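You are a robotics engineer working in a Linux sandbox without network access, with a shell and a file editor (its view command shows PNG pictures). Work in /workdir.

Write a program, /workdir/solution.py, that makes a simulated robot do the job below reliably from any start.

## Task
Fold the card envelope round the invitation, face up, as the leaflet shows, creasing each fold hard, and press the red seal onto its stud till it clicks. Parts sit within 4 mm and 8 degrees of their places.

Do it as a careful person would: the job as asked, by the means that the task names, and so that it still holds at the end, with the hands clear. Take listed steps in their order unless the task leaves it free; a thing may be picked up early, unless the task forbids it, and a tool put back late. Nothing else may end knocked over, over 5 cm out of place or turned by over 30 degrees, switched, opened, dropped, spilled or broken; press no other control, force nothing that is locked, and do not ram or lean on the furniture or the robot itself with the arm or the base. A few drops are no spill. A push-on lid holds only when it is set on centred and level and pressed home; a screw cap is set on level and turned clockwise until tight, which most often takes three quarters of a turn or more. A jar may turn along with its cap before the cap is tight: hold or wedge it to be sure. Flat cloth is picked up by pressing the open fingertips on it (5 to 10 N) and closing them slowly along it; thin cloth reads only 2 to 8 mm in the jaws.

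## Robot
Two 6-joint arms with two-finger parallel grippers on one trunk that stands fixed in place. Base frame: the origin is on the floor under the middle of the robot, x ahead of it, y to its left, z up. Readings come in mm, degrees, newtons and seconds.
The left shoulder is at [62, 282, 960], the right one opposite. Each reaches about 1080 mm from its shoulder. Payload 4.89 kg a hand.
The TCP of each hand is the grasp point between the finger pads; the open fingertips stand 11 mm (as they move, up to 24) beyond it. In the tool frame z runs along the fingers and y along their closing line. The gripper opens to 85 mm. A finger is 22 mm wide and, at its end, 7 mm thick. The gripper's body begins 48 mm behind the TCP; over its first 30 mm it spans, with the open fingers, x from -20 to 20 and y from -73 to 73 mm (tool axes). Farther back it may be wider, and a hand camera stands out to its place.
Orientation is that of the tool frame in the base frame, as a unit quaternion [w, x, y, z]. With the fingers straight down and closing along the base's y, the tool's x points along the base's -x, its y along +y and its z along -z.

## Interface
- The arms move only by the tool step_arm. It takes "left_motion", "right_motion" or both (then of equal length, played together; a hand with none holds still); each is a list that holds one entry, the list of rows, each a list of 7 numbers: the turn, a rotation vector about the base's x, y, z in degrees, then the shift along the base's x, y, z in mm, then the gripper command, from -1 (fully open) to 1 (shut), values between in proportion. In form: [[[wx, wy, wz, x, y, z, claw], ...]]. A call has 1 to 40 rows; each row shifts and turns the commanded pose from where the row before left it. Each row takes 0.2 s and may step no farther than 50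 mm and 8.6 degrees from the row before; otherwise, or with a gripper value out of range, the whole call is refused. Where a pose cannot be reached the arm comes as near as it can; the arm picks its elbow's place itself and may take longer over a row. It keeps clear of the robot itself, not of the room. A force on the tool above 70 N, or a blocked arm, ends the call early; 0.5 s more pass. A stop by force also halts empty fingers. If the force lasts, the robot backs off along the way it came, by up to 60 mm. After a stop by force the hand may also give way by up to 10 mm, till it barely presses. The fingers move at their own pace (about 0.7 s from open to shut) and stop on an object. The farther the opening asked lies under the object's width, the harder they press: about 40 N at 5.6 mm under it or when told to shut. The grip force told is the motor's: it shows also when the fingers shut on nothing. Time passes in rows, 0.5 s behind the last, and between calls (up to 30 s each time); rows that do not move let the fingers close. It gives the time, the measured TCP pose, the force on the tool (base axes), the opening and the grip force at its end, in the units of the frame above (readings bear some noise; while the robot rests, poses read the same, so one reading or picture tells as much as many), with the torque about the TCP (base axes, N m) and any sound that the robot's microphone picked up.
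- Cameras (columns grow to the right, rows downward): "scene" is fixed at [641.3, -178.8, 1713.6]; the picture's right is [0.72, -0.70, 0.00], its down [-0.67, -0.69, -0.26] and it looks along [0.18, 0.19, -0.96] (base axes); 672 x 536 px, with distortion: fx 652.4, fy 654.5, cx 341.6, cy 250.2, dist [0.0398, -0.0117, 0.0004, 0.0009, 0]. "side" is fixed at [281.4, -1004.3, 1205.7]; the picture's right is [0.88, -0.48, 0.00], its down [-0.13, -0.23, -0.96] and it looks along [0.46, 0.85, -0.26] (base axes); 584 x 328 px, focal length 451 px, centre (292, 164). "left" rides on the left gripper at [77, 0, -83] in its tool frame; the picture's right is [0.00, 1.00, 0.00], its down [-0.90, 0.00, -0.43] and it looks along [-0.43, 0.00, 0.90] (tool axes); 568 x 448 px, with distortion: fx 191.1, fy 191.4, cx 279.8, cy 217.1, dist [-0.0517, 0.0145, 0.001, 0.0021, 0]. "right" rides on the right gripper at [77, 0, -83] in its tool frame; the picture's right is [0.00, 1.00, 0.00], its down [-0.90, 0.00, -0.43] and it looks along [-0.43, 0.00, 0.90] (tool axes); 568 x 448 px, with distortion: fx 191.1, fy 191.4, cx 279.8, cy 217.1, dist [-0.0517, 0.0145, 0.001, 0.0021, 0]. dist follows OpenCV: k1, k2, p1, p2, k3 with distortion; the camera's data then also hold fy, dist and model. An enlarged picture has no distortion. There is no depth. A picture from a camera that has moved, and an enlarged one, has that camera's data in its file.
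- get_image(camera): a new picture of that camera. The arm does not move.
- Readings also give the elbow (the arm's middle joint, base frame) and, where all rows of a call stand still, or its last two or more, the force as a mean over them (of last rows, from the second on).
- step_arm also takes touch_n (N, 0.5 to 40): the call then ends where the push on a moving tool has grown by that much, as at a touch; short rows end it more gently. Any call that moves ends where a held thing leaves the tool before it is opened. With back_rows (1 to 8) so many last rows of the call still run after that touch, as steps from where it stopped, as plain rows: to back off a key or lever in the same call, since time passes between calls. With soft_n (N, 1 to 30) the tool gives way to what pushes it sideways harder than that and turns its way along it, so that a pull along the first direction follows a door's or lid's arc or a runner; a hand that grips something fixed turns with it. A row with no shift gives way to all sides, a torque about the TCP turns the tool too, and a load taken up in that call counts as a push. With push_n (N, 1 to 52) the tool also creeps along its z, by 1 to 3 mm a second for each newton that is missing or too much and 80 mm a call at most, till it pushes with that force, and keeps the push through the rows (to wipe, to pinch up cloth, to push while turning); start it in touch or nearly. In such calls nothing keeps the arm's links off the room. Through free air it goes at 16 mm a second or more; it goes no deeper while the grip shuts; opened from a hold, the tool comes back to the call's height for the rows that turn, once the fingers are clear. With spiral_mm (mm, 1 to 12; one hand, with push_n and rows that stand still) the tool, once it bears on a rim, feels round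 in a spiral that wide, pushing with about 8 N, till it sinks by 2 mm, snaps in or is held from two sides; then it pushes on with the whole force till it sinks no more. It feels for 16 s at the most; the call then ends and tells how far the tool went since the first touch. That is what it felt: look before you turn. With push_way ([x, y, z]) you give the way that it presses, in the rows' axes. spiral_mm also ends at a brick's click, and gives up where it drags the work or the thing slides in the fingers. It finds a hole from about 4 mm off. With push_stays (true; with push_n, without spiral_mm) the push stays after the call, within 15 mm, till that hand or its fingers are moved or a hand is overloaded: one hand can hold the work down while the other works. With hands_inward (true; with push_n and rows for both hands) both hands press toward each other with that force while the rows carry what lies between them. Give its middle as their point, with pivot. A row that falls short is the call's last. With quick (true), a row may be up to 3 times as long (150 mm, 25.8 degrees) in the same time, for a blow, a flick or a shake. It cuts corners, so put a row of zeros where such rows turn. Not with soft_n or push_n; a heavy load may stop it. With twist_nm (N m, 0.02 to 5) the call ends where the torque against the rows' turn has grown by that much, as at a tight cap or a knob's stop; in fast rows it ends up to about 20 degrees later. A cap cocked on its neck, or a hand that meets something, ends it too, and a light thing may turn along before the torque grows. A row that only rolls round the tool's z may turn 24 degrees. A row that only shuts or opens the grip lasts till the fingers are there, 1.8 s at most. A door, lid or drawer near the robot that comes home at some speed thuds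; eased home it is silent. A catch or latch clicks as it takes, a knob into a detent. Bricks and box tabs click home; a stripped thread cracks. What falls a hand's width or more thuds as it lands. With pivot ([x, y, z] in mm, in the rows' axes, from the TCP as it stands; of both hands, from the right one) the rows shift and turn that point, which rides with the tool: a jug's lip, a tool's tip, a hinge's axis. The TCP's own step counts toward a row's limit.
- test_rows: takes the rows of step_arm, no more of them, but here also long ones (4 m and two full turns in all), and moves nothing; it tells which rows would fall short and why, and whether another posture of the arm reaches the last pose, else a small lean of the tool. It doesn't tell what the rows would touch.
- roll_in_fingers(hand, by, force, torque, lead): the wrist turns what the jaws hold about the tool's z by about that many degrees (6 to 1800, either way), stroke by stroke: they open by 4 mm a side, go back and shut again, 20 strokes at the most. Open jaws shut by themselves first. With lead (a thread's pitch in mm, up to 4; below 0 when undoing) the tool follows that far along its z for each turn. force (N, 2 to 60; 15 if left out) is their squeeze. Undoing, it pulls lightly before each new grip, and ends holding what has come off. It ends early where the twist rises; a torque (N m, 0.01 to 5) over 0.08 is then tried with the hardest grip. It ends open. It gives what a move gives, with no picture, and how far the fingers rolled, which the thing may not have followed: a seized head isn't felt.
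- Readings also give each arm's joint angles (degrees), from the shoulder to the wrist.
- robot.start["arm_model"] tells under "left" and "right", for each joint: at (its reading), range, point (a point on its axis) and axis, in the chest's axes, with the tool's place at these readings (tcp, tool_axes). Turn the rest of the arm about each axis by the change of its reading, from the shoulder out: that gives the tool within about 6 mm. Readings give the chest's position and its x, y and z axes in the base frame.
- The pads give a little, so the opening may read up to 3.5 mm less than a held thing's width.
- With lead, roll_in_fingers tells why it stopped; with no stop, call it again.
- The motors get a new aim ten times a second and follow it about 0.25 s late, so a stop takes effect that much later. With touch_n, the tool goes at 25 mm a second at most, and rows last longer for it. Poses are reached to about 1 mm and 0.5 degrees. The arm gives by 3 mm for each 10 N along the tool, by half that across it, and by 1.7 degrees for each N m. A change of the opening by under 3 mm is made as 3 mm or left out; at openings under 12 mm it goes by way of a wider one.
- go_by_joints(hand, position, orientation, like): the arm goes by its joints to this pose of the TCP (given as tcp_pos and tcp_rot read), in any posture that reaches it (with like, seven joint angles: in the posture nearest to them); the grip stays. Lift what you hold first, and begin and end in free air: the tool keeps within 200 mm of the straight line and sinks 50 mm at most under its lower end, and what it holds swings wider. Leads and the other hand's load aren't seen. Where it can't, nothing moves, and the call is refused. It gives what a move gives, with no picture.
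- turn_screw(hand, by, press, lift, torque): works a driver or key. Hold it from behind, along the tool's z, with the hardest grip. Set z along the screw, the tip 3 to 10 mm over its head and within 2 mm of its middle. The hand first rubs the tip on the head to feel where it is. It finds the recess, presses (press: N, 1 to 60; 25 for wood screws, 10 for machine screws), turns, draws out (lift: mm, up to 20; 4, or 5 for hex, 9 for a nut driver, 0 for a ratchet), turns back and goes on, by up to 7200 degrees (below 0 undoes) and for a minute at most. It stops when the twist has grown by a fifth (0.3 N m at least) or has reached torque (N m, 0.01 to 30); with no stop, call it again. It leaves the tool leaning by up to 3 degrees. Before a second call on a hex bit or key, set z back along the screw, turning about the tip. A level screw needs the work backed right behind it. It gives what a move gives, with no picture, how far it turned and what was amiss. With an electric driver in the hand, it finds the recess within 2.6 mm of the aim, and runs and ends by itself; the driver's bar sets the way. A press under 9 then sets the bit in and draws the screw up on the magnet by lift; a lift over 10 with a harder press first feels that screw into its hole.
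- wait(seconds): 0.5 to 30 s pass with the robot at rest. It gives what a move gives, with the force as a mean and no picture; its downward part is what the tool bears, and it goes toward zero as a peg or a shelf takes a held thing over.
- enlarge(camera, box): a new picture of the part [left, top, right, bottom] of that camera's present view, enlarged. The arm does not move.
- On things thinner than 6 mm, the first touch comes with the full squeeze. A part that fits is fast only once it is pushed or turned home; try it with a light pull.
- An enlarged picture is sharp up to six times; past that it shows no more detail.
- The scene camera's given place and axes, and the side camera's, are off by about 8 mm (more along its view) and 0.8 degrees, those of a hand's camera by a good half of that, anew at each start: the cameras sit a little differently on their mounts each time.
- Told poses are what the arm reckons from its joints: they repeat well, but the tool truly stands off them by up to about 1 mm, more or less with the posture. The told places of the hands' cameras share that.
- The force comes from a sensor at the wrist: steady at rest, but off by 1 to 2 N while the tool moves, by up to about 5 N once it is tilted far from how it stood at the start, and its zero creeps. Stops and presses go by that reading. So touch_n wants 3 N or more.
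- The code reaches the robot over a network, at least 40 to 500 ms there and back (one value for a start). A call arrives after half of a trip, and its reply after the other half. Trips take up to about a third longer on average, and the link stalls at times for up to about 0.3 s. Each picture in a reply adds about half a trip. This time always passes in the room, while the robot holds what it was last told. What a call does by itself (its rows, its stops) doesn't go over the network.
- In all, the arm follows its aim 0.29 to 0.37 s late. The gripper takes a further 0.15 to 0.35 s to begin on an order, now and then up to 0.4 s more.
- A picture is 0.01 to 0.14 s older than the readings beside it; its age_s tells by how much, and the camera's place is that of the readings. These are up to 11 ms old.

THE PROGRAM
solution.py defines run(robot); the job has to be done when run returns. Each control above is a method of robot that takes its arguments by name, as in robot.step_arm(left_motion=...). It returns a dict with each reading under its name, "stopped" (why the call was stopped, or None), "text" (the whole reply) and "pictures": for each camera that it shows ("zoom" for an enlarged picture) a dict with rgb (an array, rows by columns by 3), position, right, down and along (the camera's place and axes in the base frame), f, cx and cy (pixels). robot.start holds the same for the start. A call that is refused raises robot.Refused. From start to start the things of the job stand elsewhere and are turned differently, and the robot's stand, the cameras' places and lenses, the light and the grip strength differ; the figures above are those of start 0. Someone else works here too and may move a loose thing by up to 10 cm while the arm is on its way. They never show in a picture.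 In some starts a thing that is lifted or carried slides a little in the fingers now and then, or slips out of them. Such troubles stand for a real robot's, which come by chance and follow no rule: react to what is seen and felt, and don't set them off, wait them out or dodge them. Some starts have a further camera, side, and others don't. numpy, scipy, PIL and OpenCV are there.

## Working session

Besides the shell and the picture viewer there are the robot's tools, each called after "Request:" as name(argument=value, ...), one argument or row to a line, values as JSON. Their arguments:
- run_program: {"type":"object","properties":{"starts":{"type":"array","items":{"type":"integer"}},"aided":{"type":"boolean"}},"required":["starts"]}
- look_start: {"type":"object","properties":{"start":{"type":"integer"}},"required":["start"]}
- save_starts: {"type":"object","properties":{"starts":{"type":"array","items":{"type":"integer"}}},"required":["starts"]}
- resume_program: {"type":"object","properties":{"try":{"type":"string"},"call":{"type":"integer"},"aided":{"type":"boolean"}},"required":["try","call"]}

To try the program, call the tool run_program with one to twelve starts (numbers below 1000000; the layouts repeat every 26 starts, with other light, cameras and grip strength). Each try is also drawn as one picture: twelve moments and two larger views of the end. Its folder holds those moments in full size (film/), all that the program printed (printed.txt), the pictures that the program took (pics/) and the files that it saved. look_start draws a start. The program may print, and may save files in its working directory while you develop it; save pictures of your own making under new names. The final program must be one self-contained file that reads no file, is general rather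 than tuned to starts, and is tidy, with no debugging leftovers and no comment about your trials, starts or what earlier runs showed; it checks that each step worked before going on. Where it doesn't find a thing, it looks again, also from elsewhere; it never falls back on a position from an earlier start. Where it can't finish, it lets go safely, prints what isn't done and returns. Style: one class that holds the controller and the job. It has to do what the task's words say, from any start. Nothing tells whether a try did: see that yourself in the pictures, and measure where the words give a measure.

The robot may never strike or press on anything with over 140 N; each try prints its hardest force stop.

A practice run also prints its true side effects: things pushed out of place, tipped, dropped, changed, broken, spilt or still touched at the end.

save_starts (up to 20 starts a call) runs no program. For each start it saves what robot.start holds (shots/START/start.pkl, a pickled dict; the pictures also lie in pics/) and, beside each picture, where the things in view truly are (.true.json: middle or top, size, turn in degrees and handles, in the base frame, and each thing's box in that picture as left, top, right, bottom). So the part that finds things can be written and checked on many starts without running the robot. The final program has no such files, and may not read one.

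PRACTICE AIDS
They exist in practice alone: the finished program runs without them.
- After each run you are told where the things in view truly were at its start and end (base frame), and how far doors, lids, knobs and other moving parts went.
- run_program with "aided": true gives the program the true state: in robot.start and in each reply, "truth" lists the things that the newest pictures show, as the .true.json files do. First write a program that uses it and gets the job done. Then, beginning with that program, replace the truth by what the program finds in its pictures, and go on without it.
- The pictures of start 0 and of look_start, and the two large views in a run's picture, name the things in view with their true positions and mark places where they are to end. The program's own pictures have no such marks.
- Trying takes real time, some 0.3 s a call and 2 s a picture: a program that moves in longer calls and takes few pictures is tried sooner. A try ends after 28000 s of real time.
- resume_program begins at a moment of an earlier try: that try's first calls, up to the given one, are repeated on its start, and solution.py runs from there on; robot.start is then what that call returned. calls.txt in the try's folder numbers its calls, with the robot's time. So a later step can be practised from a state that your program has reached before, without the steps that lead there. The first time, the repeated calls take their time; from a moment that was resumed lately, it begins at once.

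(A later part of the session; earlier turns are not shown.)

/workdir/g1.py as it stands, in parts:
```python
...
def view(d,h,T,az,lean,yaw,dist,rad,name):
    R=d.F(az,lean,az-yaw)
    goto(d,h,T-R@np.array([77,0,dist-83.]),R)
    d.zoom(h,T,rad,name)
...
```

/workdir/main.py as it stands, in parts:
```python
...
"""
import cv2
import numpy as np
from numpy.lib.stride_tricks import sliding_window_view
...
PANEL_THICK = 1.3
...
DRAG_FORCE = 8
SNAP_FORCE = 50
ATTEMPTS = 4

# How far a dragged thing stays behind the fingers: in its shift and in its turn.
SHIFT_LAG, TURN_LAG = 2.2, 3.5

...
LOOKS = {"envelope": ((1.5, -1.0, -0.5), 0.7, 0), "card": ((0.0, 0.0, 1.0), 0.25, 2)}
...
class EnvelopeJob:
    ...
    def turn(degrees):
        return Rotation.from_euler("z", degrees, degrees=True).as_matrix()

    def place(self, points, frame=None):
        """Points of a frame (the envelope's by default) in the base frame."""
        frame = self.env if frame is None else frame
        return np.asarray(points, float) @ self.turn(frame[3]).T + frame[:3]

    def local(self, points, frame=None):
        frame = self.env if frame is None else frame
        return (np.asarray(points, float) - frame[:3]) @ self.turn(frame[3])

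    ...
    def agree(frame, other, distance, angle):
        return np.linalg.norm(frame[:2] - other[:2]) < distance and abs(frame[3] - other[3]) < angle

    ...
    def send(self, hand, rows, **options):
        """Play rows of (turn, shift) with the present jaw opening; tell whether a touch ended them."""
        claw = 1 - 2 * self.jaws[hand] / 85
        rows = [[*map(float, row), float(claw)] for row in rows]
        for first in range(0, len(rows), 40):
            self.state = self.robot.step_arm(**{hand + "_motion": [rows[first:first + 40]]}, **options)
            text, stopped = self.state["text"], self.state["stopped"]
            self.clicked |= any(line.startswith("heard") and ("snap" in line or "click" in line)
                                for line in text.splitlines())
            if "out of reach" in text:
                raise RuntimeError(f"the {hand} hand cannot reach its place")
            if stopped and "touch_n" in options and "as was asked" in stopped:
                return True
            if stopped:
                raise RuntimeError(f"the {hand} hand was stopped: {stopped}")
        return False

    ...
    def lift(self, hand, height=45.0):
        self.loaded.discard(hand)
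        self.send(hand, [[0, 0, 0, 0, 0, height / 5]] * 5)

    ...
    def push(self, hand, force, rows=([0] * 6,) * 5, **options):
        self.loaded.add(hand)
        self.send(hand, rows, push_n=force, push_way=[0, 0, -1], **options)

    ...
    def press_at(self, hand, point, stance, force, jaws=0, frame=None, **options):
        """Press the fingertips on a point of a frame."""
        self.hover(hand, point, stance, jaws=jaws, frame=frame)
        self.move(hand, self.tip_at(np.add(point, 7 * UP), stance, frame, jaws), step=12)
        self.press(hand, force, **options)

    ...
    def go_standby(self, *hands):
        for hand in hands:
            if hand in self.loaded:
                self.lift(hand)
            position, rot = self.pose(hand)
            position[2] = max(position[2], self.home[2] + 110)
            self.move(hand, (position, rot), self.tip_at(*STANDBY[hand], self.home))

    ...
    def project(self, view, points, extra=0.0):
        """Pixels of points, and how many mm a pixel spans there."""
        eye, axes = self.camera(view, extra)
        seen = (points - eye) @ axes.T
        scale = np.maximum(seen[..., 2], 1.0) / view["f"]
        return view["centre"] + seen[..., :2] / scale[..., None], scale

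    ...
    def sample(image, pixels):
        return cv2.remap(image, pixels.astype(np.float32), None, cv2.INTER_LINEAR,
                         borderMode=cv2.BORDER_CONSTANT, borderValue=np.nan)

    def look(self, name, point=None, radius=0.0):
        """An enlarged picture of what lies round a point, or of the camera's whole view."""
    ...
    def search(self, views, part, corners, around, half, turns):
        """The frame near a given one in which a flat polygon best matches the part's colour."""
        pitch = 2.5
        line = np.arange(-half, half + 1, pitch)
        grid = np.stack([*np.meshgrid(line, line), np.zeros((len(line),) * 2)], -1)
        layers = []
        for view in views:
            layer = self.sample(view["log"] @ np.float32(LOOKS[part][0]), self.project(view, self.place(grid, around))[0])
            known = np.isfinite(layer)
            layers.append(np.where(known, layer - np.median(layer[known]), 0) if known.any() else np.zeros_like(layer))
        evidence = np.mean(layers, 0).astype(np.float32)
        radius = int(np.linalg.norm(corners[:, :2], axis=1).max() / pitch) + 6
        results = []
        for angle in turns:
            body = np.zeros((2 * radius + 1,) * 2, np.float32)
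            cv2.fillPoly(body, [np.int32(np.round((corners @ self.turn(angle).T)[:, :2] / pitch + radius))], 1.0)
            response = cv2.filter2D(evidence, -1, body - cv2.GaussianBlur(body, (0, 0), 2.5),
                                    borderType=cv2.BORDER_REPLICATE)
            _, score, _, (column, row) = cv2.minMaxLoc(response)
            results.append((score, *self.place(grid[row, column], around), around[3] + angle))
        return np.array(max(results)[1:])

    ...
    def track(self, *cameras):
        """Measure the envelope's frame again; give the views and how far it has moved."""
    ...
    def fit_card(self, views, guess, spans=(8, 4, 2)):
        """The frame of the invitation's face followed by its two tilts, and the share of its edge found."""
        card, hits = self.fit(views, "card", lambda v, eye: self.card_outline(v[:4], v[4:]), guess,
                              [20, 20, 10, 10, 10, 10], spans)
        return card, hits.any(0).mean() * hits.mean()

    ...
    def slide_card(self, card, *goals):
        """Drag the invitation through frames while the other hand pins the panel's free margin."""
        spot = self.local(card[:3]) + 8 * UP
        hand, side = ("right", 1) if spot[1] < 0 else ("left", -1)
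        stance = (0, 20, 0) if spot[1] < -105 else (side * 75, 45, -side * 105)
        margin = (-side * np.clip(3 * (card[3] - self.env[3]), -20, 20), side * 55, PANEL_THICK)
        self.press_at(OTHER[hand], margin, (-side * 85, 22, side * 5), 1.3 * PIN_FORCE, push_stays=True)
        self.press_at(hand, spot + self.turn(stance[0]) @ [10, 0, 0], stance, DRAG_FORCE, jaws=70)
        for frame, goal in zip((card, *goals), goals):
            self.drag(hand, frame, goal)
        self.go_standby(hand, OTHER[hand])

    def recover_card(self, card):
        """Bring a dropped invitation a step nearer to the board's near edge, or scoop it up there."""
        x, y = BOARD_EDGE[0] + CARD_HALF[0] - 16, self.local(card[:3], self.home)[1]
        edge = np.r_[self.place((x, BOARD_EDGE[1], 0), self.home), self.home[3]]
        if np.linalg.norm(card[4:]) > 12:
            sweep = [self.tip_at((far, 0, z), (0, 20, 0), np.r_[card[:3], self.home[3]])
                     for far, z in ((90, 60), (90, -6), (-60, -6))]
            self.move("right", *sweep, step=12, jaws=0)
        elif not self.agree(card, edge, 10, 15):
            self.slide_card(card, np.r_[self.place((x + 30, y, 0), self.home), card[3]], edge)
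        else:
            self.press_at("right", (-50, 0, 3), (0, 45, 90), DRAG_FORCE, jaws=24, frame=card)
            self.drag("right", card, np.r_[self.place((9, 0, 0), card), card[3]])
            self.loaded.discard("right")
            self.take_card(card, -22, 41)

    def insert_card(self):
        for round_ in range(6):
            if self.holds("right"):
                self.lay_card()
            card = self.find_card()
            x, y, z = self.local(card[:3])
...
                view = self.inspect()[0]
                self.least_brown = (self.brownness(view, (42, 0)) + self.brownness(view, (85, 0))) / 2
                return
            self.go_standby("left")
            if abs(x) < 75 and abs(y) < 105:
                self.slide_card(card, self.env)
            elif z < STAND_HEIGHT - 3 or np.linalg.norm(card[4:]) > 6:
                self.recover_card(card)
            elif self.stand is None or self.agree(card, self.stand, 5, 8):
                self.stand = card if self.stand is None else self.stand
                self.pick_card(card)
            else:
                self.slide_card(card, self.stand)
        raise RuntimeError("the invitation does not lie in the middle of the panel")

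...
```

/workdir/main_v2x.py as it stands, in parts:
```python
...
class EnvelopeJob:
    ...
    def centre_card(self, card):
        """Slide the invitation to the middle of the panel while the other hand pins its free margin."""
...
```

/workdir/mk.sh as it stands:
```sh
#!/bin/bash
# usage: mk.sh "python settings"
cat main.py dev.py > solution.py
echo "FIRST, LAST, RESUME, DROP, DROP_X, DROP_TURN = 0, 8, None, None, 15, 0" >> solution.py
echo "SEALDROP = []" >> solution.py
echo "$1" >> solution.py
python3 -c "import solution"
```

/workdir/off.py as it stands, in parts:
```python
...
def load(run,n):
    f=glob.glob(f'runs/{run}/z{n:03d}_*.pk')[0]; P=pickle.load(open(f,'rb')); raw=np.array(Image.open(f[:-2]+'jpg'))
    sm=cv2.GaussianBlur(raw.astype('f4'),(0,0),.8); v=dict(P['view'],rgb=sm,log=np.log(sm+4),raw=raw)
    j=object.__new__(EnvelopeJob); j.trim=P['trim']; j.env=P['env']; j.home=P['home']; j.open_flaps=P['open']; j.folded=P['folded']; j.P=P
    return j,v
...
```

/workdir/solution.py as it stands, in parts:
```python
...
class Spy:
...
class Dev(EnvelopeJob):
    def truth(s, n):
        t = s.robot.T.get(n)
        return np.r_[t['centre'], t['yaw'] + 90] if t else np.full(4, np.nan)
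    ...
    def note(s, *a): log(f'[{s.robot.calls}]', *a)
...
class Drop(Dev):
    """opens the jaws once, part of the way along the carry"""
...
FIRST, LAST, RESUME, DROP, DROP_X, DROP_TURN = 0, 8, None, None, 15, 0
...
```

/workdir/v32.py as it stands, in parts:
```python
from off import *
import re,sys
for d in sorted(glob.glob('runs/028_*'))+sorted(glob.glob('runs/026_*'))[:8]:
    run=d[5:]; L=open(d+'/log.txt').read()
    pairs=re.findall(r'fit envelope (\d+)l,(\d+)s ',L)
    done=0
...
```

Request:
resume_program(
  try="037_start24",
  call=198,
  aided=true,
)

```text
start 24: the program crashed; ended at 405 s after 52 calls; force stops 0; side effects: env is still touched; env left is still touched; picture: runs/038_start24/film.png
truly, at the start (base frame, mm): card envelope middle [815.0, 80.0, 751.0], turned -86.0 degrees; thick invitation middle [834.0, -165.0, 789.0], turned -86.0 degrees; red seal middle [759.0, 351.0, 753.0], turned 37.0 degrees; card envelope left flap middle [809.0, 162.0, 759.0], turned to 19.9 degrees (shut 180.0, open 0.0); card envelope long flap middle [709.0, 72.0, 761.0], turned to 13.6 degrees (shut 180.0, open 0.0); envelope board middle [797.0, 78.0, 764.0], turned -86.0 degrees
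truly, at the end (base frame, mm): card envelope middle [821.0, 82.0, 751.0], turned -86.0 degrees; thick invitation middle [823.0, 82.0, 752.0], turned -91.0 degrees; red seal middle [760.0, 352.0, 753.0], turned 37.0 degrees; card envelope left flap middle [815.0, 165.0, 751.0], turned to 0.4 degrees (shut 180.0, open 0.0); envelope board middle [797.0, 79.0, 764.0], turned -86.0 degrees; card envelope right flap middle [827.0, -1.0, 754.0], turned to 6.5 degrees (shut 180.0, open 0.0); card envelope top flap middle [922.0, 89.0, 761.0], turned to 14.6 degrees (shut 180.0, open 0.0); card envelope long flap middle [716.0, 74.0, 761.0], turned to 13.6 degrees (shut 180.0, open 0.0); envelope leaflet middle [1141.0, 50.0, 873.0], turned -84.0 degrees
truly, parts that move: card envelope left flap turns from 180 (shut) to 0 (open) degrees: 19.9 at the start, 0 to 20 on the way, 0.4 at the end; card envelope long flap turns from 180 (shut) to 0 (open) degrees: 13.6 at the start, 13.6 to 13.6 on the way, 13.6 at the end; card envelope top flap turns from 180 (shut) to 0 (open) degrees: 14.6 at the start, 14.6 to 14.7 on the way, 14.6 at the end; card envelope right flap turns from 180 (shut) to 0 (open) degrees: 19.9 at the start, 0 to 19.9 on the way, 6.5 at the end
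Traceback (most recent call last):
  File "solution.py", line 1046, in run
    s.lift('right', 30); show('lifted')
    ~~~~~~^^^^^^^^^^^^^
  File "solution.py", line 216, in lift
    self.send(hand, [[0, 0, 0, 0, 0, height / 5]] * 5)
    ~~~~~~~~~^^^^^^^^^^^^^^^^^^^^^^^^^^^^^^^^^^^^^^^^^
  File "solution.py", line 967, in send
    r = super().send(hand, rows, **o); F = np.array(s.state[hand + '_wrist_force'])
  File "solution.py", line 186, in send
    raise RuntimeError(f"the {hand} hand was stopped: {stopped}")
RuntimeError: the right hand was stopped: stopped in row 4 (right hand): the held thing left the tool; the commanded pose is now the measured one
```

```bash
cd /workdir && grep -E "TRUE|push" runs/038_start24/log.txt | cut -c1-130
```

```text
[5] TRUE start [ 1. -4.  1. -5.] env [820.  81. 751.   4.]
[8] left push 15 tcp [14.4 64.3 23.9] F [-2.9  0.2 14. ]
[11] right push 8 tcp [-0.1 -9.8 22.1] F [-3.3  0.2  8.6]
[13] TRUE pressed [ 1. -4.  1. -5.] env [821.  81. 751.   4.]
[14] right push 8 tcp [-0.1 -8.1 22.1] F [-4.1 -2.9  6.2]
[16] TRUE (75, 45, -105) 70 8 6 part 0 [ 1. -3.  1. -5.] env [821.  81. 751.   4.]
[17] right push 8 tcp [ 0.1 -5.  22.8] F [-4.  -2.7  8.6]
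[19] TRUE (75, 45, -105) 70 8 6 part 1 [ 2. -1.  1. -5.] env [821.  81. 751.   4.]
[22] TRUE lifted [ 2. -1.  1. -5.] env [821.  81. 751.   4.]
[25] right push 4 tcp [  0.4 -10.2  22.8] F [-3.7 -0.4  1.9]
[27] TRUE pressed [ 2. -1.  1. -5.] env [821.  81. 751.   4.]
[28] right push 4 tcp [  0.7 -13.3  22. ] F [-2.8  0.9  5.1]
[30] TRUE (75, 45, -105) 70 4 -6 part 0 [ 2. -2.  1. -5.] env [821.  81. 751.   4.]
[31] right push 4 tcp [  0.3 -15.7  22.2] F [-3.7  1.5  3.9]
[33] TRUE (75, 45, -105) 70 4 -6 part 1 [ 2. -5.  1. -5.] env [821.  81. 751.   4.]
[36] TRUE lifted [ 2. -5.  1. -5.] env [821.  81. 751.   4.]
[39] right push 15 tcp [ -0.  -11.4  22.2] F [-6.2 -2.7 16.2]
[41] TRUE pressed [ 2. -4.  1. -5.] env [821.  81. 751.   4.]
[42] right push 15 tcp [  0.5 -10.2  22.4] F [-6.  -6.4 15.6]
[44] TRUE (75, 45, -105) 70 15 6 part 0 [ 2. -4.  1. -5.] env [821.  82. 751.   4.]
[45] right push 15 tcp [ 0.7 -7.6 22.3] F [-3.8 -6.9 15.4]
[47] TRUE (75, 45, -105) 70 15 6 part 1 [ 3. -2.  1. -5.] env [821.  82. 751.   4.]
```

```bash
cd /workdir && python3 - <<'EOF'
s = open('main.py').read()
def rep(a, b):
    global s
    assert s.count(a) == 1, (a, s.count(a))
    s = s.replace(a, b)
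rep("SHIFT_LAG, TURN_LAG = 2.2, 3.5", "SHIFT_LAG, TURN_LAG = 2.7, 3.5")
rep("ATTEMPTS = 4", "ATTEMPTS = 5")
rep("""    def insert_card(self):
        for round_ in range(6):
""", """    def insert_card(self):
        \"\"\"Bring the invitation, from wherever it is, to the middle of the panel.\"\"\"
        for leeway in np.linspace(1, 1.5, 6):
""")
rep("""            if self.agree(card, self.env, 2.2 + 0.25 * round_, 4 + 0.6 * round_):
""", """            square = abs(card[3] - self.env[3]) < 4.5 * leeway
            if square and np.hypot(x, y) < 2.2 * leeway:
""")
rep("self.slide_card(card, self.env)", "self.slide_card(card, np.r_[self.env[:3], card[3]] if square else self.env)")
open('main.py', 'w').write(s)
EOF
./mk.sh "DROP=[-60,-40,-75,-20,-60,-20]; DROP_X=5; DROP_TURN=-14; LAST=2"; awk 'length>120{print FILENAME": "FNR": "length}' main.py; python3 -m pyflakes main.py 2>/dev/null | head
```

```text
main.py: 390: 122
```

Request:
run_program(
  starts=[5,1,24],
  aided=true,
)

```text
start 5: the program ran to its end; ended at 333 s after 183 calls; force stops 0; side effects: none; picture: runs/039_start5/film.png
truly, at the start (base frame, mm): card envelope middle [819.0, 46.0, 751.0], turned -90.0 degrees; thick invitation middle [823.0, -199.0, 789.0], turned -90.0 degrees; red seal middle [756.0, 318.0, 753.0], turned -126.0 degrees; card envelope left flap middle [819.0, 129.0, 759.0], turned to 19.9 degrees (shut 180.0, open 0.0); card envelope long flap middle [714.0, 46.0, 761.0], turned to 13.6 degrees (shut 180.0, open 0.0); envelope board middle [801.0, 46.0, 764.0], turned -90.0 degrees; card envelope right flap middle [820.0, -36.0, 759.0], turned to 19.9 degrees (shut 180.0, open 0.0); card envelope top flap middle [920.0, 46.0, 761.0],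 turned to 14.6 degrees (shut 180.0, open 0.0)
truly, at the end (base frame, mm): card envelope middle [826.0, 46.0, 751.0], turned -90.0 degrees; thick invitation middle [829.0, 45.0, 752.0], turned -93.0 degrees; red seal middle [757.0, 318.0, 753.0], turned -126.0 degrees; card envelope left flap middle [826.0, 130.0, 754.0], turned to 5.8 degrees (shut 180.0, open 0.0); card envelope top flap middle [927.0, 47.0, 761.0], turned to 15.6 degrees (shut 180.0, open 0.0); envelope board middle [802.0, 46.0, 764.0], turned -90.0 degrees; card envelope right flap middle [827.0, -37.0, 754.0], turned to 6.0 degrees (shut 180.0, open 0.0); card envelope long flap middle [721.0, 46.0, 761.0], turned to 13.3 degrees (shut 180.0, open 0.0); envelope leaflet middle [1109.0, -31.0, 873.0], turned -93.0 degrees; yellow t-shirt middle [979.0, -474.0, 772.0], its own corners (two of the hem, then the upper outer ends) [[974.0, -394.0, 741.0], [983.0, -466.0, 741.0], [881.0, -523.0, 741.0], [1056.0, -419.0, 741.0]], the middle of its top edge [957.0, -557.0, 745.0], 20% lying open
truly, parts that move: card envelope left flap turns from 180 (shut) to 0 (open) degrees: 19.9 at the start, 0 to 19.9 on the way, 5.8 at the end; card envelope long flap turns from 180 (shut) to 0 (open) degrees: 13.6 at the start, 13.3 to 13.6 on the way, 13.3 at the end; card envelope right flap turns from 180 (shut) to 0 (open) degrees: 19.9 at the start, -0.1 to 19.9 on the way, 6 at the end; card envelope top flap turns from 180 (shut) to 0 (open) degrees: 14.6 at the start, 12.3 to 15.9 on the way, 15.6 at the end
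lay the invitation in: the invitation is not in the hand
lay the invitation in: the right hand was stopped: stopped in row 3 (right hand): the held thing left the tool; the commanded pose is now the measured one
The envelope is folded and sealed.

start 1: the program ran to its end; ended at 258 s after 146 calls; force stops 0; side effects: none; picture: runs/039_start1/film.png
truly, at the start (base frame, mm): card envelope middle [814.0, 42.0, 751.0], turned -90.0 degrees; thick invitation middle [815.0, -203.0, 789.0], turned -90.0 degrees; red seal middle [769.0, 350.0, 753.0], turned -51.0 degrees; card envelope left flap middle [814.0, 124.0, 759.0], turned to 19.9 degrees (shut 180.0, open 0.0); card envelope long flap middle [708.0, 42.0, 761.0], turned to 13.6 degrees (shut 180.0, open 0.0)
truly, at the end (base frame, mm): card envelope middle [817.0, 42.0, 751.0], turned -90.0 degrees; thick invitation middle [819.0, 42.0, 752.0], turned -92.0 degrees; red seal middle [769.0, 350.0, 753.0], turned -51.0 degrees; card envelope left flap middle [817.0, 126.0, 754.0], turned to 5.9 degrees (shut 180.0, open 0.0); card envelope long flap middle [712.0, 43.0, 761.0], turned to 13.4 degrees (shut 180.0, open 0.0); envelope board middle [796.0, 42.0, 764.0], turned -90.0 degrees; card envelope right flap middle [817.0, -41.0, 754.0], turned to 6.0 degrees (shut 180.0, open 0.0); card envelope top flap middle [918.0, 42.0, 754.0], turned to 5.1 degrees (shut 180.0, open 0.0); yellow t-shirt middle [979.0, -474.0, 772.0], its own corners (two of the hem, then the upper outer ends) [[974.0, -394.0, 741.0], [983.0, -466.0, 741.0], [881.0, -523.0, 741.0], [1056.0, -419.0, 741.0]], the middle of its top edge [957.0, -557.0, 745.0], 20% lying open; envelope leaflet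 middle [1120.0, -9.0, 873.0], turned -94.0 degrees
truly, parts that move: card envelope left flap turns from 180 (shut) to 0 (open) degrees: 19.9 at the start, 0 to 19.9 on the way, 5.9 at the end; card envelope long flap turns from 180 (shut) to 0 (open) degrees: 13.6 at the start, 13.3 to 13.6 on the way, 13.4 at the end; card envelope top flap turns from 180 (shut) to 0 (open) degrees: 14.6 at the start, 0.1 to 14.6 on the way, 5.1 at the end; card envelope right flap turns from 180 (shut) to 0 (open) degrees: 19.9 at the start, 0 to 19.9 on the way, 6 at the end
lay the invitation in: the invitation is not in the hand
lay the invitation in: the right hand was stopped: stopped in row 18 (right hand): the held thing left the tool; the commanded pose is now the measured one
lay the invitation in: the right hand was stopped: stopped in row 3 (right hand): the held thing left the tool; the commanded pose is now the measured one
lay the invitation in: the right hand was stopped: stopped in row 3 (right hand): the held thing left the tool; the commanded pose is now the measured one
lay the invitation in: the right hand was stopped: stopped in row 3 (right hand): the held thing left the tool; the commanded pose is now the measured one
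Not done: lay the invitation in

start 24: the program ran to its end; ended at 479 s after 281 calls; force stops 0; side effects: none; picture: runs/039_start24/film.png
truly, at the start (base frame, mm): card envelope middle [815.0, 80.0, 751.0], turned -86.0 degrees; thick invitation middle [834.0, -165.0, 789.0], turned -86.0 degrees; red seal middle [759.0, 351.0, 753.0], turned 37.0 degrees; card envelope left flap middle [809.0, 162.0, 759.0], turned to 19.9 degrees (shut 180.0, open 0.0); card envelope long flap middle [709.0, 72.0, 761.0], turned to 13.6 degrees (shut 180.0, open 0.0); envelope board middle [797.0, 78.0, 764.0], turned -86.0 degrees
truly, at the end (base frame, mm): card envelope middle [822.0, 80.0, 751.0], turned -86.0 degrees; thick invitation middle [823.0, 78.0, 752.0], turned -91.0 degrees; red seal middle [760.0, 352.0, 753.0], turned 37.0 degrees; card envelope left flap middle [816.0, 163.0, 754.0], turned to 5.7 degrees (shut 180.0, open 0.0); card envelope top flap middle [923.0, 87.0, 761.0], turned to 14.6 degrees (shut 180.0, open 0.0); envelope board middle [797.0, 79.0, 764.0], turned -86.0 degrees; card envelope right flap middle [828.0, -3.0, 754.0], turned to 6.1 degrees (shut 180.0, open 0.0); card envelope long flap middle [717.0, 72.0, 761.0], turned to 13.5 degrees (shut 180.0, open 0.0); envelope leaflet middle [1141.0, 50.0, 873.0], turned -84.0 degrees; yellow t-shirt middle [979.0, -474.0, 772.0], its own corners (two of the hem, then the upper outer ends) [[974.0, -394.0, 741.0], [983.0, -466.0, 741.0], [881.0, -523.0, 741.0], [1056.0, -419.0, 741.0]], the middle of its top edge [957.0, -557.0, 745.0], 20% lying open
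truly, parts that move: card envelope left flap turns from 180 (shut) to 0 (open) degrees: 19.9 at the start, 0 to 20 on the way, 5.7 at the end; card envelope long flap turns from 180 (shut) to 0 (open) degrees: 13.6 at the start, 13.4 to 13.6 on the way, 13.5 at the end; card envelope top flap turns from 180 (shut) to 0 (open) degrees: 14.6 at the start, 14.6 to 14.6 on the way, 14.6 at the end; card envelope right flap turns from 180 (shut) to 0 (open) degrees: 19.9 at the start, 0 to 19.9 on the way, 6.1 at the end
lay the invitation in: the invitation is not in the hand
lay the invitation in: the invitation does not lie in the middle of the panel
The envelope is folded and sealed.
```

```bash
cd /workdir && for d in runs/039_* ; do echo == $d; grep -E "card offset|!!!!" $d/log.txt | cut -c1-62 | sed -n 2,14p; done; grep -E "card offset|push" runs/039_start24/log.txt | cut -c1-100 | sed -n 8,22p
```

```text
== runs/039_start1
[56] !!!! the invitation is not in the hand
[68] card offset [ 13.1 -60.3   6.3  -0.9  -2.6  -0.7] true [ 
[76] !!!! the right hand was stopped: stopped in row 18 (right
[90] card offset [  9.  -28.8   3.1  -1.2  -0.5   0.2] true [ 
[99] !!!! the right hand was stopped: stopped in row 3 (right 
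[112] card offset [ 5.7 -5.   3.3 -1.4  0.1 -0. ] true [ 6.4 -
[121] !!!! the right hand was stopped: stopped in row 3 (right
[134] card offset [ 4.1 -2.6  3.2 -1.3  0.1 -0. ] true [ 4.7 -
[143] !!!! the right hand was stopped: stopped in row 3 (right
== runs/039_start24
[56] !!!! the invitation is not in the hand
[68] card offset [ -2.1 -27.8   6.4 -11.8  -2.7  -0.7] true [ 
[91] card offset [  0.6 -10.2   3.5  -7.9  -0.1  -0.3] true [ 
[114] card offset [ 0.7 -7.1  3.3 -7.3  0.  -0.2] true [ 1.2 -
[137] card offset [ 0.7 -6.   3.5 -7.   0.  -0.2] true [ 1.9 -
[160] card offset [ 0.9 -5.1  3.4 -6.5  0.1 -0.1] true [ 1.2 -
[183] card offset [ 0.8 -4.6  3.3 -6.3  0.1 -0.1] true [ 1.5 -
[196] !!!! the invitation does not lie in the middle of the pa
[208] card offset [ 1.1 -1.   3.2 -6.3  0.1 -0. ] true [ 1.5 -
[231] card offset [ 0.1 -2.6  3.3 -5.7  0.1 -0. ] true [ 0.9 -
[254] card offset [ 0.1 -2.1  3.3 -5.4  0.1 -0. ] true [ 0.9 -
[277] card offset [ 0.2 -1.7  3.1 -5.2  0.1 -0. ] true [ 1.1 -
== runs/039_start5
[56] !!!! the invitation is not in the hand
[69] card offset [  8.1 -84.1   3.1  -2.5   0.1  -0.1] true [ 
[91] card offset [  6.7 -20.6   3.3  -3.   -0.5  -0.1] true [ 
[100] !!!! the right hand was stopped: stopped in row 3 (right
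[113] card offset [ 4.4 -3.3  3.  -3.8  0.  -0.1] true [ 4.  -
[135] card offset [ 3.2 -1.9  2.9 -3.7  0.  -0.2] true [ 3.1 -
[157] card offset [ 2.3 -1.5  2.8 -3.7  0.  -0.1] true [ 1.7 -
[179] card offset [ 2.2 -1.4  3.  -3.7  0.  -0.1] true [ 2.2 -
[91] card offset [  0.6 -10.2   3.5  -7.9  -0.1  -0.3] true [  1.8 -10.6   2.5] -8.0 tilt 0 le8 lo13
[95] left push 15.600000000000001 tcp [19.3 64.8 23.7] F [-2.6  0.  14.5]
[98] right push 8 tcp [  0.3 -10.6  22.3] F [-3.3 -0.6  2.1]
[99] right push 8 tcp [  0.3 -10.6  21.8] F [-3.7  0.   6.9]
[100] right push 8 tcp [ 0.4  0.9 22.6] F [-4.8 -4.   9.9]
[114] card offset [ 0.7 -7.1  3.3 -7.3  0.  -0.2] true [ 1.2 -7.6  2.5] -7.0 tilt 0 le6 lo13 ri5 to1
[118] left push 15.600000000000001 tcp [18.9 63.5 24. ] F [-2.9  0.2 14.7]
[121] right push 8 tcp [ 0.4 -8.6 22.3] F [-3.7  0.1  2.9]
[122] right push 8 tcp [ 0.5 -8.7 22. ] F [-3.8 -0.2  7.5]
[123] right push 8 tcp [ 0.5  0.2 21.8] F [-2.2 -3.7  7.9]
[137] card offset [ 0.7 -6.   3.5 -7.   0.  -0.2] true [ 1.9 -6.7  2.5] -7.0 tilt 0 le6 lo13 ri6 to1
[141] left push 15.600000000000001 tcp [19.4 64.  23.7] F [-2.9 -0.5 14.7]
[144] right push 8 tcp [ 0.4 -6.2 22.6] F [-3.9 -0.4  2.4]
[145] right push 8 tcp [ 0.8 -6.4 22.2] F [-2.7  0.1  7.6]
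[146] right push 8 tcp [ 0.5  0.8 21.8] F [-1.8 -3.2  7.9]
```

```bash
cd /workdir && python3 - <<'EOF'
s = open('main.py').read()
def rep(a, b):
    global s
    assert s.count(a) == 1, (a, s.count(a))
    s = s.replace(a, b)
rep('''import cv2
''', '''import re

import cv2
''')
rep('''        for first in range(0, len(rows), 40):
            self.state = self.robot.step_arm(**{hand + "_motion": [rows[first:first + 40]]}, **options)
            text, stopped = self.state["text"], self.state["stopped"]
''', '''        while rows:
            self.state = self.robot.step_arm(**{hand + "_motion": [rows[:40]]}, **options)
            text, stopped, played = self.state["text"], self.state["stopped"], 40
''')
rep('''            if stopped:
                raise RuntimeError(f"the {hand} hand was stopped: {stopped}")
''', '''            parted = re.search(r"row (\\d+).*left the tool", stopped or "")
            if parted and self.jaws[hand] > 0:
                played = max(1, int(parted.group(1)))
            elif stopped:
                raise RuntimeError(f"the {hand} hand was stopped: {stopped}")
            rows = rows[played:]
''')
rep('''        """Play rows of (turn, shift) with the present jaw opening; tell whether a touch ended them."""
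''', '''        """Play rows of (turn, shift) with the present jaw opening; tell whether a touch ended them.

        Open jaws carry nothing, so their rows go on when a thing parts from the fingertips.
        """
''')
open('main.py', 'w').write(s)
EOF
./mk.sh "RESUME='/workdir/runs/037_start24/state198.pk'" && cat >> solution.py <<'EOF'
def run(robot):
    start = dict(robot.wait(seconds=0.5)); start['pictures'] = {c: robot.get_image(camera=c)['pictures'][c] for c in ('scene', 'left', 'right')}
    spy = Spy(robot); spy.start = start
    s = Drop(spy); s.__dict__.update(pickle.load(open(RESUME, 'rb')))
    last = [None]
    def show(t):
        v = [s.look(n, s.env[:3], 100) for n in ('scene', 'left', 'right')]
        g = np.r_[s.truth('thick invitation'), 0, 0] + [0, 0, 1, 0, 0, 0]
        c = s.fit_card(v, g)[0]; r = np.r_[s.local(c[:3])[:2], c[3] - s.env[3]]
        s.note('TRUE', t, r, 'delta', r - last[0] if last[0] is not None else '', 'env', s.truth('card envelope')); last[0] = r
    s.go_standby('right', 'left'); s.track('scene'); show('start')
    s.press_at('left', (15, 55, PANEL_THICK), (-85, 22, 5), 15, push_stays=True)
    A, B, C = (75, 45, -105), (75, 25, -105), (75, 45, -15)
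    for stance, jaws, force, dx, dy, tw, n in [(A, 70, 8, 0, 6, 0, 1), (A, 70, 4, 0, -6, 0, 1), (A, 70, 4, 0, 0, 8, 1), (A, 70, 8, 0, 0, -8, 1), (A, 84, 4, 0, 0, 8, 1), (A, 84, 4, 0, 0, -8, 5),
                                               (A, 70, 4, 6, 0, 0, 1), (A, 70, 4, -6, 0, 0, 6), (C, 0, 4, 0, 6, 0, 1), (C, 0, 4, 0, -6, 0, 6), (C, 0, 4, 6, 0, 0, 1), (C, 0, 8, -6, 0, 0, 1)]:
        spot = np.array([0, -10, 8.])
        s.press_at('right', spot + s.turn(stance[0]) @ [10, 0, 0], stance, force, jaws=jaws); s.push('right', force)
        sh = s.turn(s.env[3]) @ [dx, dy, 0]
        s.push('right', force, [np.r_[0, 0, tw, sh] / n] * n + [[0] * 6] * 2)
        s.lift('right', 40); show(f'{stance} j{jaws} F{force} d {dx} {dy} {tw} n{n}')
EOF
```

```text
(no output)
```

Request:
resume_program(
  try="037_start24",
  call=198,
  aided=true,
)

```text
start 24: the program ran to its end; ended at 517 s after 126 calls; force stops 0; side effects: env is still touched; env left is still touched; picture: runs/040_start24/film.png
truly, at the start (base frame, mm): card envelope middle [815.0, 80.0, 751.0], turned -86.0 degrees; thick invitation middle [834.0, -165.0, 789.0], turned -86.0 degrees; red seal middle [759.0, 351.0, 753.0], turned 37.0 degrees; card envelope left flap middle [809.0, 162.0, 759.0], turned to 19.9 degrees (shut 180.0, open 0.0); card envelope long flap middle [709.0, 72.0, 761.0], turned to 13.6 degrees (shut 180.0, open 0.0); envelope board middle [797.0, 78.0, 764.0], turned -86.0 degrees
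truly, at the end (base frame, mm): card envelope middle [821.0, 81.0, 751.0], turned -86.0 degrees; thick invitation middle [820.0, 77.0, 752.0], turned -91.0 degrees; red seal middle [760.0, 352.0, 753.0], turned 37.0 degrees; card envelope left flap middle [815.0, 164.0, 751.0], turned to 0.0 degrees (shut 180.0, open 0.0); envelope board middle [797.0, 79.0, 764.0], turned -86.0 degrees; card envelope right flap middle [827.0, -2.0, 754.0], turned to 7.1 degrees (shut 180.0, open 0.0); card envelope long flap middle [716.0, 74.0, 761.0], turned to 13.6 degrees (shut 180.0, open 0.0); card envelope top flap middle [921.0, 88.0, 761.0], turned to 14.6 degrees (shut 180.0, open 0.0); envelope leaflet middle [1141.0, 50.0, 873.0], turned -84.0 degrees
truly, parts that move: card envelope left flap turns from 180 (shut) to 0 (open) degrees: 19.9 at the start, 0 to 19.9 on the way, 0 at the end; card envelope long flap turns from 180 (shut) to 0 (open) degrees: 13.6 at the start, 13.6 to 13.6 on the way, 13.6 at the end; card envelope top flap turns from 180 (shut) to 0 (open) degrees: 14.6 at the start, 14.6 to 14.6 on the way, 14.6 at the end; card envelope right flap turns from 180 (shut) to 0 (open) degrees: 6 at the start, 6 to 7.2 on the way, 7.1 at the end
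```

```bash
cd /workdir && grep -E "TRUE" runs/040_start24/log.txt | cut -c1-150
```

```text
[6] TRUE start [ 0.9 -4.6 -5.3] delta  env [820.  81. 751.   4.]
[18] TRUE (75, 45, -105) j70 F8 d 0 6 0 n1 [ 1.9 -1.2 -5.5] delta [ 1.1  3.3 -0.2] env [821.  81. 751.   4.]
[27] TRUE (75, 45, -105) j70 F4 d 0 -6 0 n1 [ 1.8 -4.1 -5.4] delta [-0.1 -2.8  0.1] env [821.  81. 751.   4.]
[36] TRUE (75, 45, -105) j70 F4 d 0 0 8 n1 [ 1.3 -5.1 -5.2] delta [-0.5 -1.   0.2] env [821.  81. 751.   4.]
[45] TRUE (75, 45, -105) j70 F8 d 0 0 -8 n1 [ 1.4 -5.1 -5.2] delta [ 0.1 -0.1  0. ] env [821.  81. 751.   4.]
[55] TRUE (75, 45, -105) j84 F4 d 0 0 8 n1 [ 1.5 -5.2 -5. ] delta [ 0.1 -0.   0.2] env [821.  81. 751.   4.]
[64] TRUE (75, 45, -105) j84 F4 d 0 0 -8 n5 [ 1.1 -5.  -5.1] delta [-0.3  0.2 -0.1] env [821.  81. 751.   4.]
[73] TRUE (75, 45, -105) j70 F4 d 6 0 0 n1 [ 3.5 -4.5 -5. ] delta [2.4 0.5 0.1] env [821.  81. 751.   4.]
[83] TRUE (75, 45, -105) j70 F4 d -6 0 0 n6 [ 0.9 -4.3 -4.9] delta [-2.6  0.2  0.1] env [821.  81. 751.   4.]
[92] TRUE (75, 45, -15) j0 F4 d 0 6 0 n1 [ 1.  -4.3 -4.9] delta [ 0.  0. -0.] env [821.  81. 751.   4.]
[101] TRUE (75, 45, -15) j0 F4 d 0 -6 0 n6 [ 0.6 -4.6 -4.9] delta [-0.4 -0.3  0. ] env [821.  81. 751.   4.]
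[112] TRUE (75, 45, -15) j0 F4 d 6 0 0 n1 [ 3.5 -4.2 -4.8] delta [2.9 0.4 0.1] env [821.  81. 751.   4.]
[122] TRUE (75, 45, -15) j0 F8 d -6 0 0 n1 [ 0.1 -4.2 -4.8] delta [-3.4 -0.  -0. ] env [821.  81. 751.   4.]
```

```bash
cd /workdir && python3 - <<'EOF'
s = open('main.py').read()
def rep(a, b):
    global s
    assert s.count(a) == 1, (a, s.count(a))
    s = s.replace(a, b)
rep("SHIFT_LAG, TURN_LAG = 2.7, 3.5", "SHIFT_LAG, TURN_LAG = 3.0, 3.5")
rep("np.linspace(1, 1.5, 6)", "np.linspace(1, 1.35, 6)")
rep("< 4.5 * leeway", "< 5.2 * leeway")
rep("stance, DRAG_FORCE, jaws=70)", "stance, DRAG_FORCE, jaws=55)")
rep("""                self.slide_card(card, np.r_[self.env[:3], card[3]] if square else self.env)
""", """                self.centre_card(card, square)
""")
rep('''    def recover_card(self, card):
''', '''    def centre_card(self, card, square):
        """Slide the invitation to the panel's middle. It turns only while it slides, so a turn takes a detour."""
        if square:
            self.slide_card(card, np.r_[self.env[:3], card[3]])
        else:
            aside = self.place((0, np.copysign(35, self.local(card[:3])[1]), 0))
            self.slide_card(card, np.r_[aside, (card[3] + self.env[3]) / 2], self.env)

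    def recover_card(self, card):
''')
rep('''            layer = self.sample(view["log"] @ np.float32(LOOKS[part][0]), self.project(view, self.place(grid, around))[0])
''', '''            pixels = self.project(view, self.place(grid, around))[0]
            layer = self.sample(view["log"] @ np.float32(LOOKS[part][0]), pixels)
''')
open('main.py', 'w').write(s)
EOF
./mk.sh "DROP=[-60,-40,-75,-20,-60,-20]; DROP_X=5; DROP_TURN=-14; LAST=2"; awk 'length>120{print FILENAME": "FNR": "length}' main.py
```

```text
(no output)
```

Request:
run_program(
  starts=[1,16,24],
  aided=true,
)

```text
start 1: the program ran to its end; ended at 288 s after 161 calls; force stops 0; side effects: none; picture: runs/041_start1/film.png
truly, at the start (base frame, mm): card envelope middle [814.0, 42.0, 751.0], turned -90.0 degrees; thick invitation middle [815.0, -203.0, 789.0], turned -90.0 degrees; red seal middle [769.0, 350.0, 753.0], turned -51.0 degrees; card envelope left flap middle [814.0, 124.0, 759.0], turned to 19.9 degrees (shut 180.0, open 0.0); card envelope long flap middle [708.0, 42.0, 761.0], turned to 13.6 degrees (shut 180.0, open 0.0)
truly, at the end (base frame, mm): card envelope middle [819.0, 43.0, 751.0], turned -90.0 degrees; thick invitation middle [820.0, 42.0, 752.0], turned -90.0 degrees; red seal middle [770.0, 350.0, 753.0], turned -51.0 degrees; card envelope left flap middle [818.0, 126.0, 754.0], turned to 7.2 degrees (shut 180.0, open 0.0); card envelope top flap middle [919.0, 43.0, 761.0], turned to 14.9 degrees (shut 180.0, open 0.0); envelope board middle [796.0, 42.0, 764.0], turned -90.0 degrees; card envelope right flap middle [819.0, -40.0, 754.0], turned to 6.3 degrees (shut 180.0, open 0.0); card envelope long flap middle [713.0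, 43.0, 761.0], turned to 13.4 degrees (shut 180.0, open 0.0); envelope leaflet middle [1120.0, -9.0, 873.0], turned -94.0 degrees; yellow t-shirt middle [979.0, -474.0, 772.0], its own corners (two of the hem, then the upper outer ends) [[974.0, -394.0, 741.0], [983.0, -466.0, 741.0], [881.0, -523.0, 741.0], [1056.0, -419.0, 741.0]], the middle of its top edge [957.0, -557.0, 745.0], 20% lying open
truly, parts that move: card envelope left flap turns from 180 (shut) to 0 (open) degrees: 19.9 at the start, 1.1 to 19.9 on the way, 7.2 at the end; card envelope long flap turns from 180 (shut) to 0 (open) degrees: 13.6 at the start, 13.4 to 13.6 on the way, 13.4 at the end; card envelope top flap turns from 180 (shut) to 0 (open) degrees: 14.6 at the start, 14.5 to 14.9 on the way, 14.9 at the end; card envelope right flap turns from 180 (shut) to 0 (open) degrees: 19.9 at the start, 0 to 19.9 on the way, 6.3 at the end
lay the invitation in: the invitation is not in the hand
The envelope is folded and sealed.

start 16: the program ran to its end; ended at 227 s after 139 calls; force stops 0; side effects: none; picture: runs/041_start16/film.png
truly, at the start (base frame, mm): card envelope middle [858.0, 66.0, 751.0], turned -92.0 degrees; thick invitation middle [851.0, -179.0, 789.0], turned -92.0 degrees; red seal middle [863.0, 348.0, 753.0], turned -104.0 degrees; card envelope long flap middle [752.0, 70.0, 761.0], turned to 13.6 degrees (shut 180.0, open 0.0); card envelope right flap middle [855.0, -17.0, 759.0], turned to 19.9 degrees (shut 180.0, open 0.0); envelope board middle [840.0, 66.0, 764.0], turned -92.0 degrees
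truly, at the end (base frame, mm): card envelope middle [862.0, 67.0, 751.0], turned -91.0 degrees; thick invitation middle [863.0, 67.0, 752.0], turned -95.0 degrees; red seal middle [863.0, 348.0, 753.0], turned -104.0 degrees; card envelope left flap middle [864.0, 151.0, 754.0], turned to 5.9 degrees (shut 180.0, open 0.0); card envelope top flap middle [963.0, 64.0, 761.0], turned to 14.5 degrees (shut 180.0, open 0.0); envelope board middle [840.0, 67.0, 764.0], turned -92.0 degrees; card envelope right flap middle [860.0, -16.0, 754.0], turned to 6.1 degrees (shut 180.0, open 0.0); card envelope long flap middle [757.0, 70.0, 761.0], turned to 13.3 degrees (shut 180.0, open 0.0); envelope leaflet middle [1149.0, -40.0, 873.0], turned -89.0 degrees; yellow t-shirt middle [1029.0, -474.0, 772.0], its own corners (two of the hem, then the upper outer ends) [[1024.0, -394.0, 741.0], [1033.0, -466.0, 741.0], [931.0, -523.0, 741.0], [1106.0, -419.0, 741.0]], the middle of its top edge [1007.0, -557.0, 745.0], 20% lying open
truly, parts that move: card envelope long flap turns from 180 (shut) to 0 (open) degrees: 13.6 at the start, 13.3 to 13.6 on the way, 13.3 at the end; card envelope right flap turns from 180 (shut) to 0 (open) degrees: 19.9 at the start, -0.1 to 19.9 on the way, 6.1 at the end; card envelope left flap turns from 180 (shut) to 0 (open) degrees: 19.9 at the start, 0 to 19.9 on the way, 5.9 at the end; card envelope top flap turns from 180 (shut) to 0 (open) degrees: 14.6 at the start, 14.5 to 14.6 on the way, 14.5 at the end
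lay the invitation in: the invitation is not in the hand
The envelope is folded and sealed.

start 24: the program ran to its end; ended at 210 s after 119 calls; force stops 0; side effects: none; picture: runs/041_start24/film.png
truly, at the start (base frame, mm): card envelope middle [815.0, 80.0, 751.0], turned -86.0 degrees; thick invitation middle [834.0, -165.0, 789.0], turned -86.0 degrees; red seal middle [759.0, 351.0, 753.0], turned 37.0 degrees; card envelope left flap middle [809.0, 162.0, 759.0], turned to 19.9 degrees (shut 180.0, open 0.0); card envelope long flap middle [709.0, 72.0, 761.0], turned to 13.6 degrees (shut 180.0, open 0.0); envelope board middle [797.0, 78.0, 764.0], turned -86.0 degrees
truly, at the end (base frame, mm): card envelope middle [817.0, 80.0, 751.0], turned -86.0 degrees; thick invitation middle [818.0, 81.0, 752.0], turned -91.0 degrees; red seal middle [759.0, 352.0, 753.0], turned 37.0 degrees; card envelope left flap middle [811.0, 164.0, 754.0], turned to 5.7 degrees (shut 180.0, open 0.0); card envelope top flap middle [917.0, 87.0, 761.0], turned to 14.6 degrees (shut 180.0, open 0.0); envelope board middle [797.0, 78.0, 764.0], turned -86.0 degrees; card envelope right flap middle [823.0, -3.0, 754.0], turned to 6.3 degrees (shut 180.0, open 0.0); card envelope long flap middle [711.0, 73.0, 757.0], turned to 8.5 degrees (shut 180.0, open 0.0); envelope leaflet middle [1141.0, 50.0, 873.0], turned -84.0 degrees; yellow t-shirt middle [979.0, -474.0, 772.0], its own corners (two of the hem, then the upper outer ends) [[974.0, -394.0, 741.0], [983.0, -466.0, 741.0], [881.0, -523.0, 741.0], [1056.0, -419.0, 741.0]], the middle of its top edge [957.0, -557.0, 745.0], 20% lying open
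truly, parts that move: card envelope left flap turns from 180 (shut) to 0 (open) degrees: 19.9 at the start, 0 to 19.9 on the way, 5.7 at the end; card envelope long flap turns from 180 (shut) to 0 (open) degrees: 13.6 at the start, 3.5 to 13.6 on the way, 8.5 at the end; card envelope top flap turns from 180 (shut) to 0 (open) degrees: 14.6 at the start, 14.6 to 14.6 on the way, 14.6 at the end; card envelope right flap turns from 180 (shut) to 0 (open) degrees: 19.9 at the start, 0 to 19.9 on the way, 6.3 at the end
lay the invitation in: the invitation is not in the hand
The envelope is folded and sealed.
```

```bash
cd /workdir && for d in runs/041_* ; do echo == $d; grep -E "card offset|!!!!" $d/log.txt | cut -c1-62 | sed -n 2,14p; done
```

```text
== runs/041_start1
[56] !!!! the invitation is not in the hand
[69] card offset [  9.2 -63.    4.6   0.1  -2.5   0. ] true [ 
[91] card offset [ 6.1 -2.6  3.1 -0.6  0.1 -0. ] true [ 6.5 -2
[113] card offset [ 2.7 -1.3  3.2 -0.5  0.2 -0. ] true [ 2.7 -
[135] card offset [ 2.4 -1.2  3.2 -0.5  0.1 -0. ] true [ 3.2 -
[157] card offset [ 1.4 -0.9  3.1 -0.4  0.2 -0. ] true [ 1.6 -
== runs/041_start16
[56] !!!! the invitation is not in the hand
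[69] card offset [  7.5 -82.8   3.1  -1.7  -0.1   0. ] true [ 
[91] card offset [ 4.5 -6.2  3.  -2.4  0.1 -0.1] true [ 4.6 -5
[113] card offset [ 2.2 -1.7  3.1 -3.1  0.1 -0.1] true [ 2.6 -
[135] card offset [ 0.8 -0.4  3.  -3.2  0.1 -0.1] true [ 0.8 -
== runs/041_start24
[56] !!!! the invitation is not in the hand
[68] card offset [ -7.  -28.5   6.3 -12.9  -3.4  -0.1] true [ 
[92] card offset [-0.7 -3.5  3.  -5.   0.1 -0. ] true [ 0.6 -4
[115] card offset [ 0.5  0.5  3.1 -5.   0.1 -0. ] true [ 1.6 -
```

```bash
cd /workdir && sed -n 180,205p main.py && sed -n 305,358p main.py && python3 - <<'EOF'
import ast,re
s=open('/workdir/main.py').read()
t=ast.parse(s)
consts=[n.id for x in t.body if isinstance(x,ast.Assign) for n in ast.walk(x.targets[0]) if isinstance(n,ast.Name)]
print('unused consts',[c for c in consts if len(re.findall(r'\b'+c+r'\b',s))<2])
cls=[x for x in t.body if isinstance(x,ast.ClassDef)][0]
print('unused methods',[m.name for m in cls.body if isinstance(m,ast.FunctionDef) and len(re.findall(r'\b'+m.name+r'\b',s))<2])
print(len(s.splitlines()))
EOF
cp main.py main_v4.py; cp main.py solution.py
```

```text
        rows = [[*map(float, row), float(claw)] for row in rows]
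        while rows:
            self.state = self.robot.step_arm(**{hand + "_motion": [rows[:40]]}, **options)
            text, stopped, played = self.state["text"], self.state["stopped"], 40
            self.clicked |= any(line.startswith("heard") and ("snap" in line or "click" in line)
                                for line in text.splitlines())
            if "out of reach" in text:
                raise RuntimeError(f"the {hand} hand cannot reach its place")
            if stopped and "touch_n" in options and "as was asked" in stopped:
                return True
            parted = re.search(r"row (\d+).*left the tool", stopped or "")
            if parted and self.jaws[hand] > 0:
                played = max(1, int(parted.group(1)))
            elif stopped:
                raise RuntimeError(f"the {hand} hand was stopped: {stopped}")
            rows = rows[played:]
        return False

    def move(self, hand, *poses, step=45.0, jaws=None, **options):
        """Go through TCP poses in straight lines and come to rest."""
        if hand in self.loaded:
            self.lift(hand)
        if jaws is not None:
            self.jaws[hand] = jaws
        position, rot = self.pose(hand)
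        rows = []
    @staticmethod
    def sample(image, pixels):
        return cv2.remap(image, pixels.astype(np.float32), None, cv2.INTER_LINEAR,
                         borderMode=cv2.BORDER_CONSTANT, borderValue=np.nan)

    def look(self, name, point=None, radius=0.0):
        """An enlarged picture of what lies round a point, or of the camera's whole view."""
        lens = dict(self.lenses[name])
        if name in HANDS:
            lens["origin"], lens["mount"] = self.pose(name)
        size = np.array(lens["rgb"].shape[1::-1])
        low, high = np.zeros(2), size
        if point is not None:
            ring = [self.turn(angle) @ [radius, 0, 0] for angle in range(0, 360, 20)]
            pixels = np.clip(self.project(lens, np.add(ring, point))[0], 0, size)
            half = np.clip((np.ptp(pixels, axis=0) / size).max(), 0.1, 1) * size / 2
            middle = np.clip((pixels.min(0) + pixels.max(0)) / 2, half, size - half)
            low, high = middle - half, middle + half
        self.state = {**self.state, **self.robot.enlarge(camera=name, box=[int(round(v)) for v in (*low, *high)])}
        return self.make_view(name, self.state["pictures"]["zoom"])

    def edges(self, view, outline, part, span, extra):
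        """Find the part's edge across each piece of an outline: piece numbers, pixels and normals."""
        weights, least, channel = LOOKS[part]
        ends, scale = self.project(view, outline, extra)
        along = ends[:, 1] - ends[:, 0]
        along /= np.linalg.norm(along, axis=1, keepdims=True) + 1e-9
        normal = np.c_[-along[:, 1], along[:, 0]]
        pitch = max(1.0, 0.5 / np.median(scale))
        count = int(span / np.median(scale) / pitch) + 1
        pixels = ends.mean(1)[:, None] + pitch * np.arange(-count - 6, count + 7)[:, None] * normal[:, None]
        hue, level = (sliding_window_view(
            np.mean([self.sample(image, pixels + k * pitch * along[:, None]) for k in (-1.5, 0, 1.5)], 0), 13, 1)
            for image in (view["log"] @ np.float32(weights), view["rgb"][..., channel].copy()))
        step = np.median(hue[..., :4], -1) - hue[..., 9:].max(-1)
        brighter = level[..., 3] > 1.25 * level[..., 9]
        score = np.where((step > least) & brighter, level[..., 5] - level[..., 7], 0)
        pieces = np.flatnonzero(score.max(1) > 0)
        best = score[pieces].argmax(1)
        slope = np.maximum(-np.diff(level[pieces, best, 3:10]), 0) ** 2
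        offset = pitch * (best - count + slope @ np.arange(-2.5, 3) / slope.sum(1))
        return pieces, ends.mean(1)[pieces] + offset[:, None] * normal[pieces], normal[pieces]

    def fit(self, views, part, shape, guess, spread, spans=(8, 4, 2), calibrate=False):
        """Fit shape(values, eye) to a part's edges; give the values and, per view, the pieces found.

        Each hand view may shift a little by itself. With calibrate, the cameras' mounts are fitted too.
        """
        count = len(guess)
        owners = [view["name"] for view in views]
        groups = [([k], POSTURE_SPREAD) for k, name in enumerate(owners) if name in HANDS]
        mounts = sorted(set(owners)) if calibrate else []
        groups += [([k for k, owner in enumerate(owners) if owner == name], MOUNT_SPREAD[name]) for name in mounts]
        share = np.array([[k in members for members, _ in groups] for k in range(len(views))], float)
unused consts []
unused methods ['__init__']
942
```

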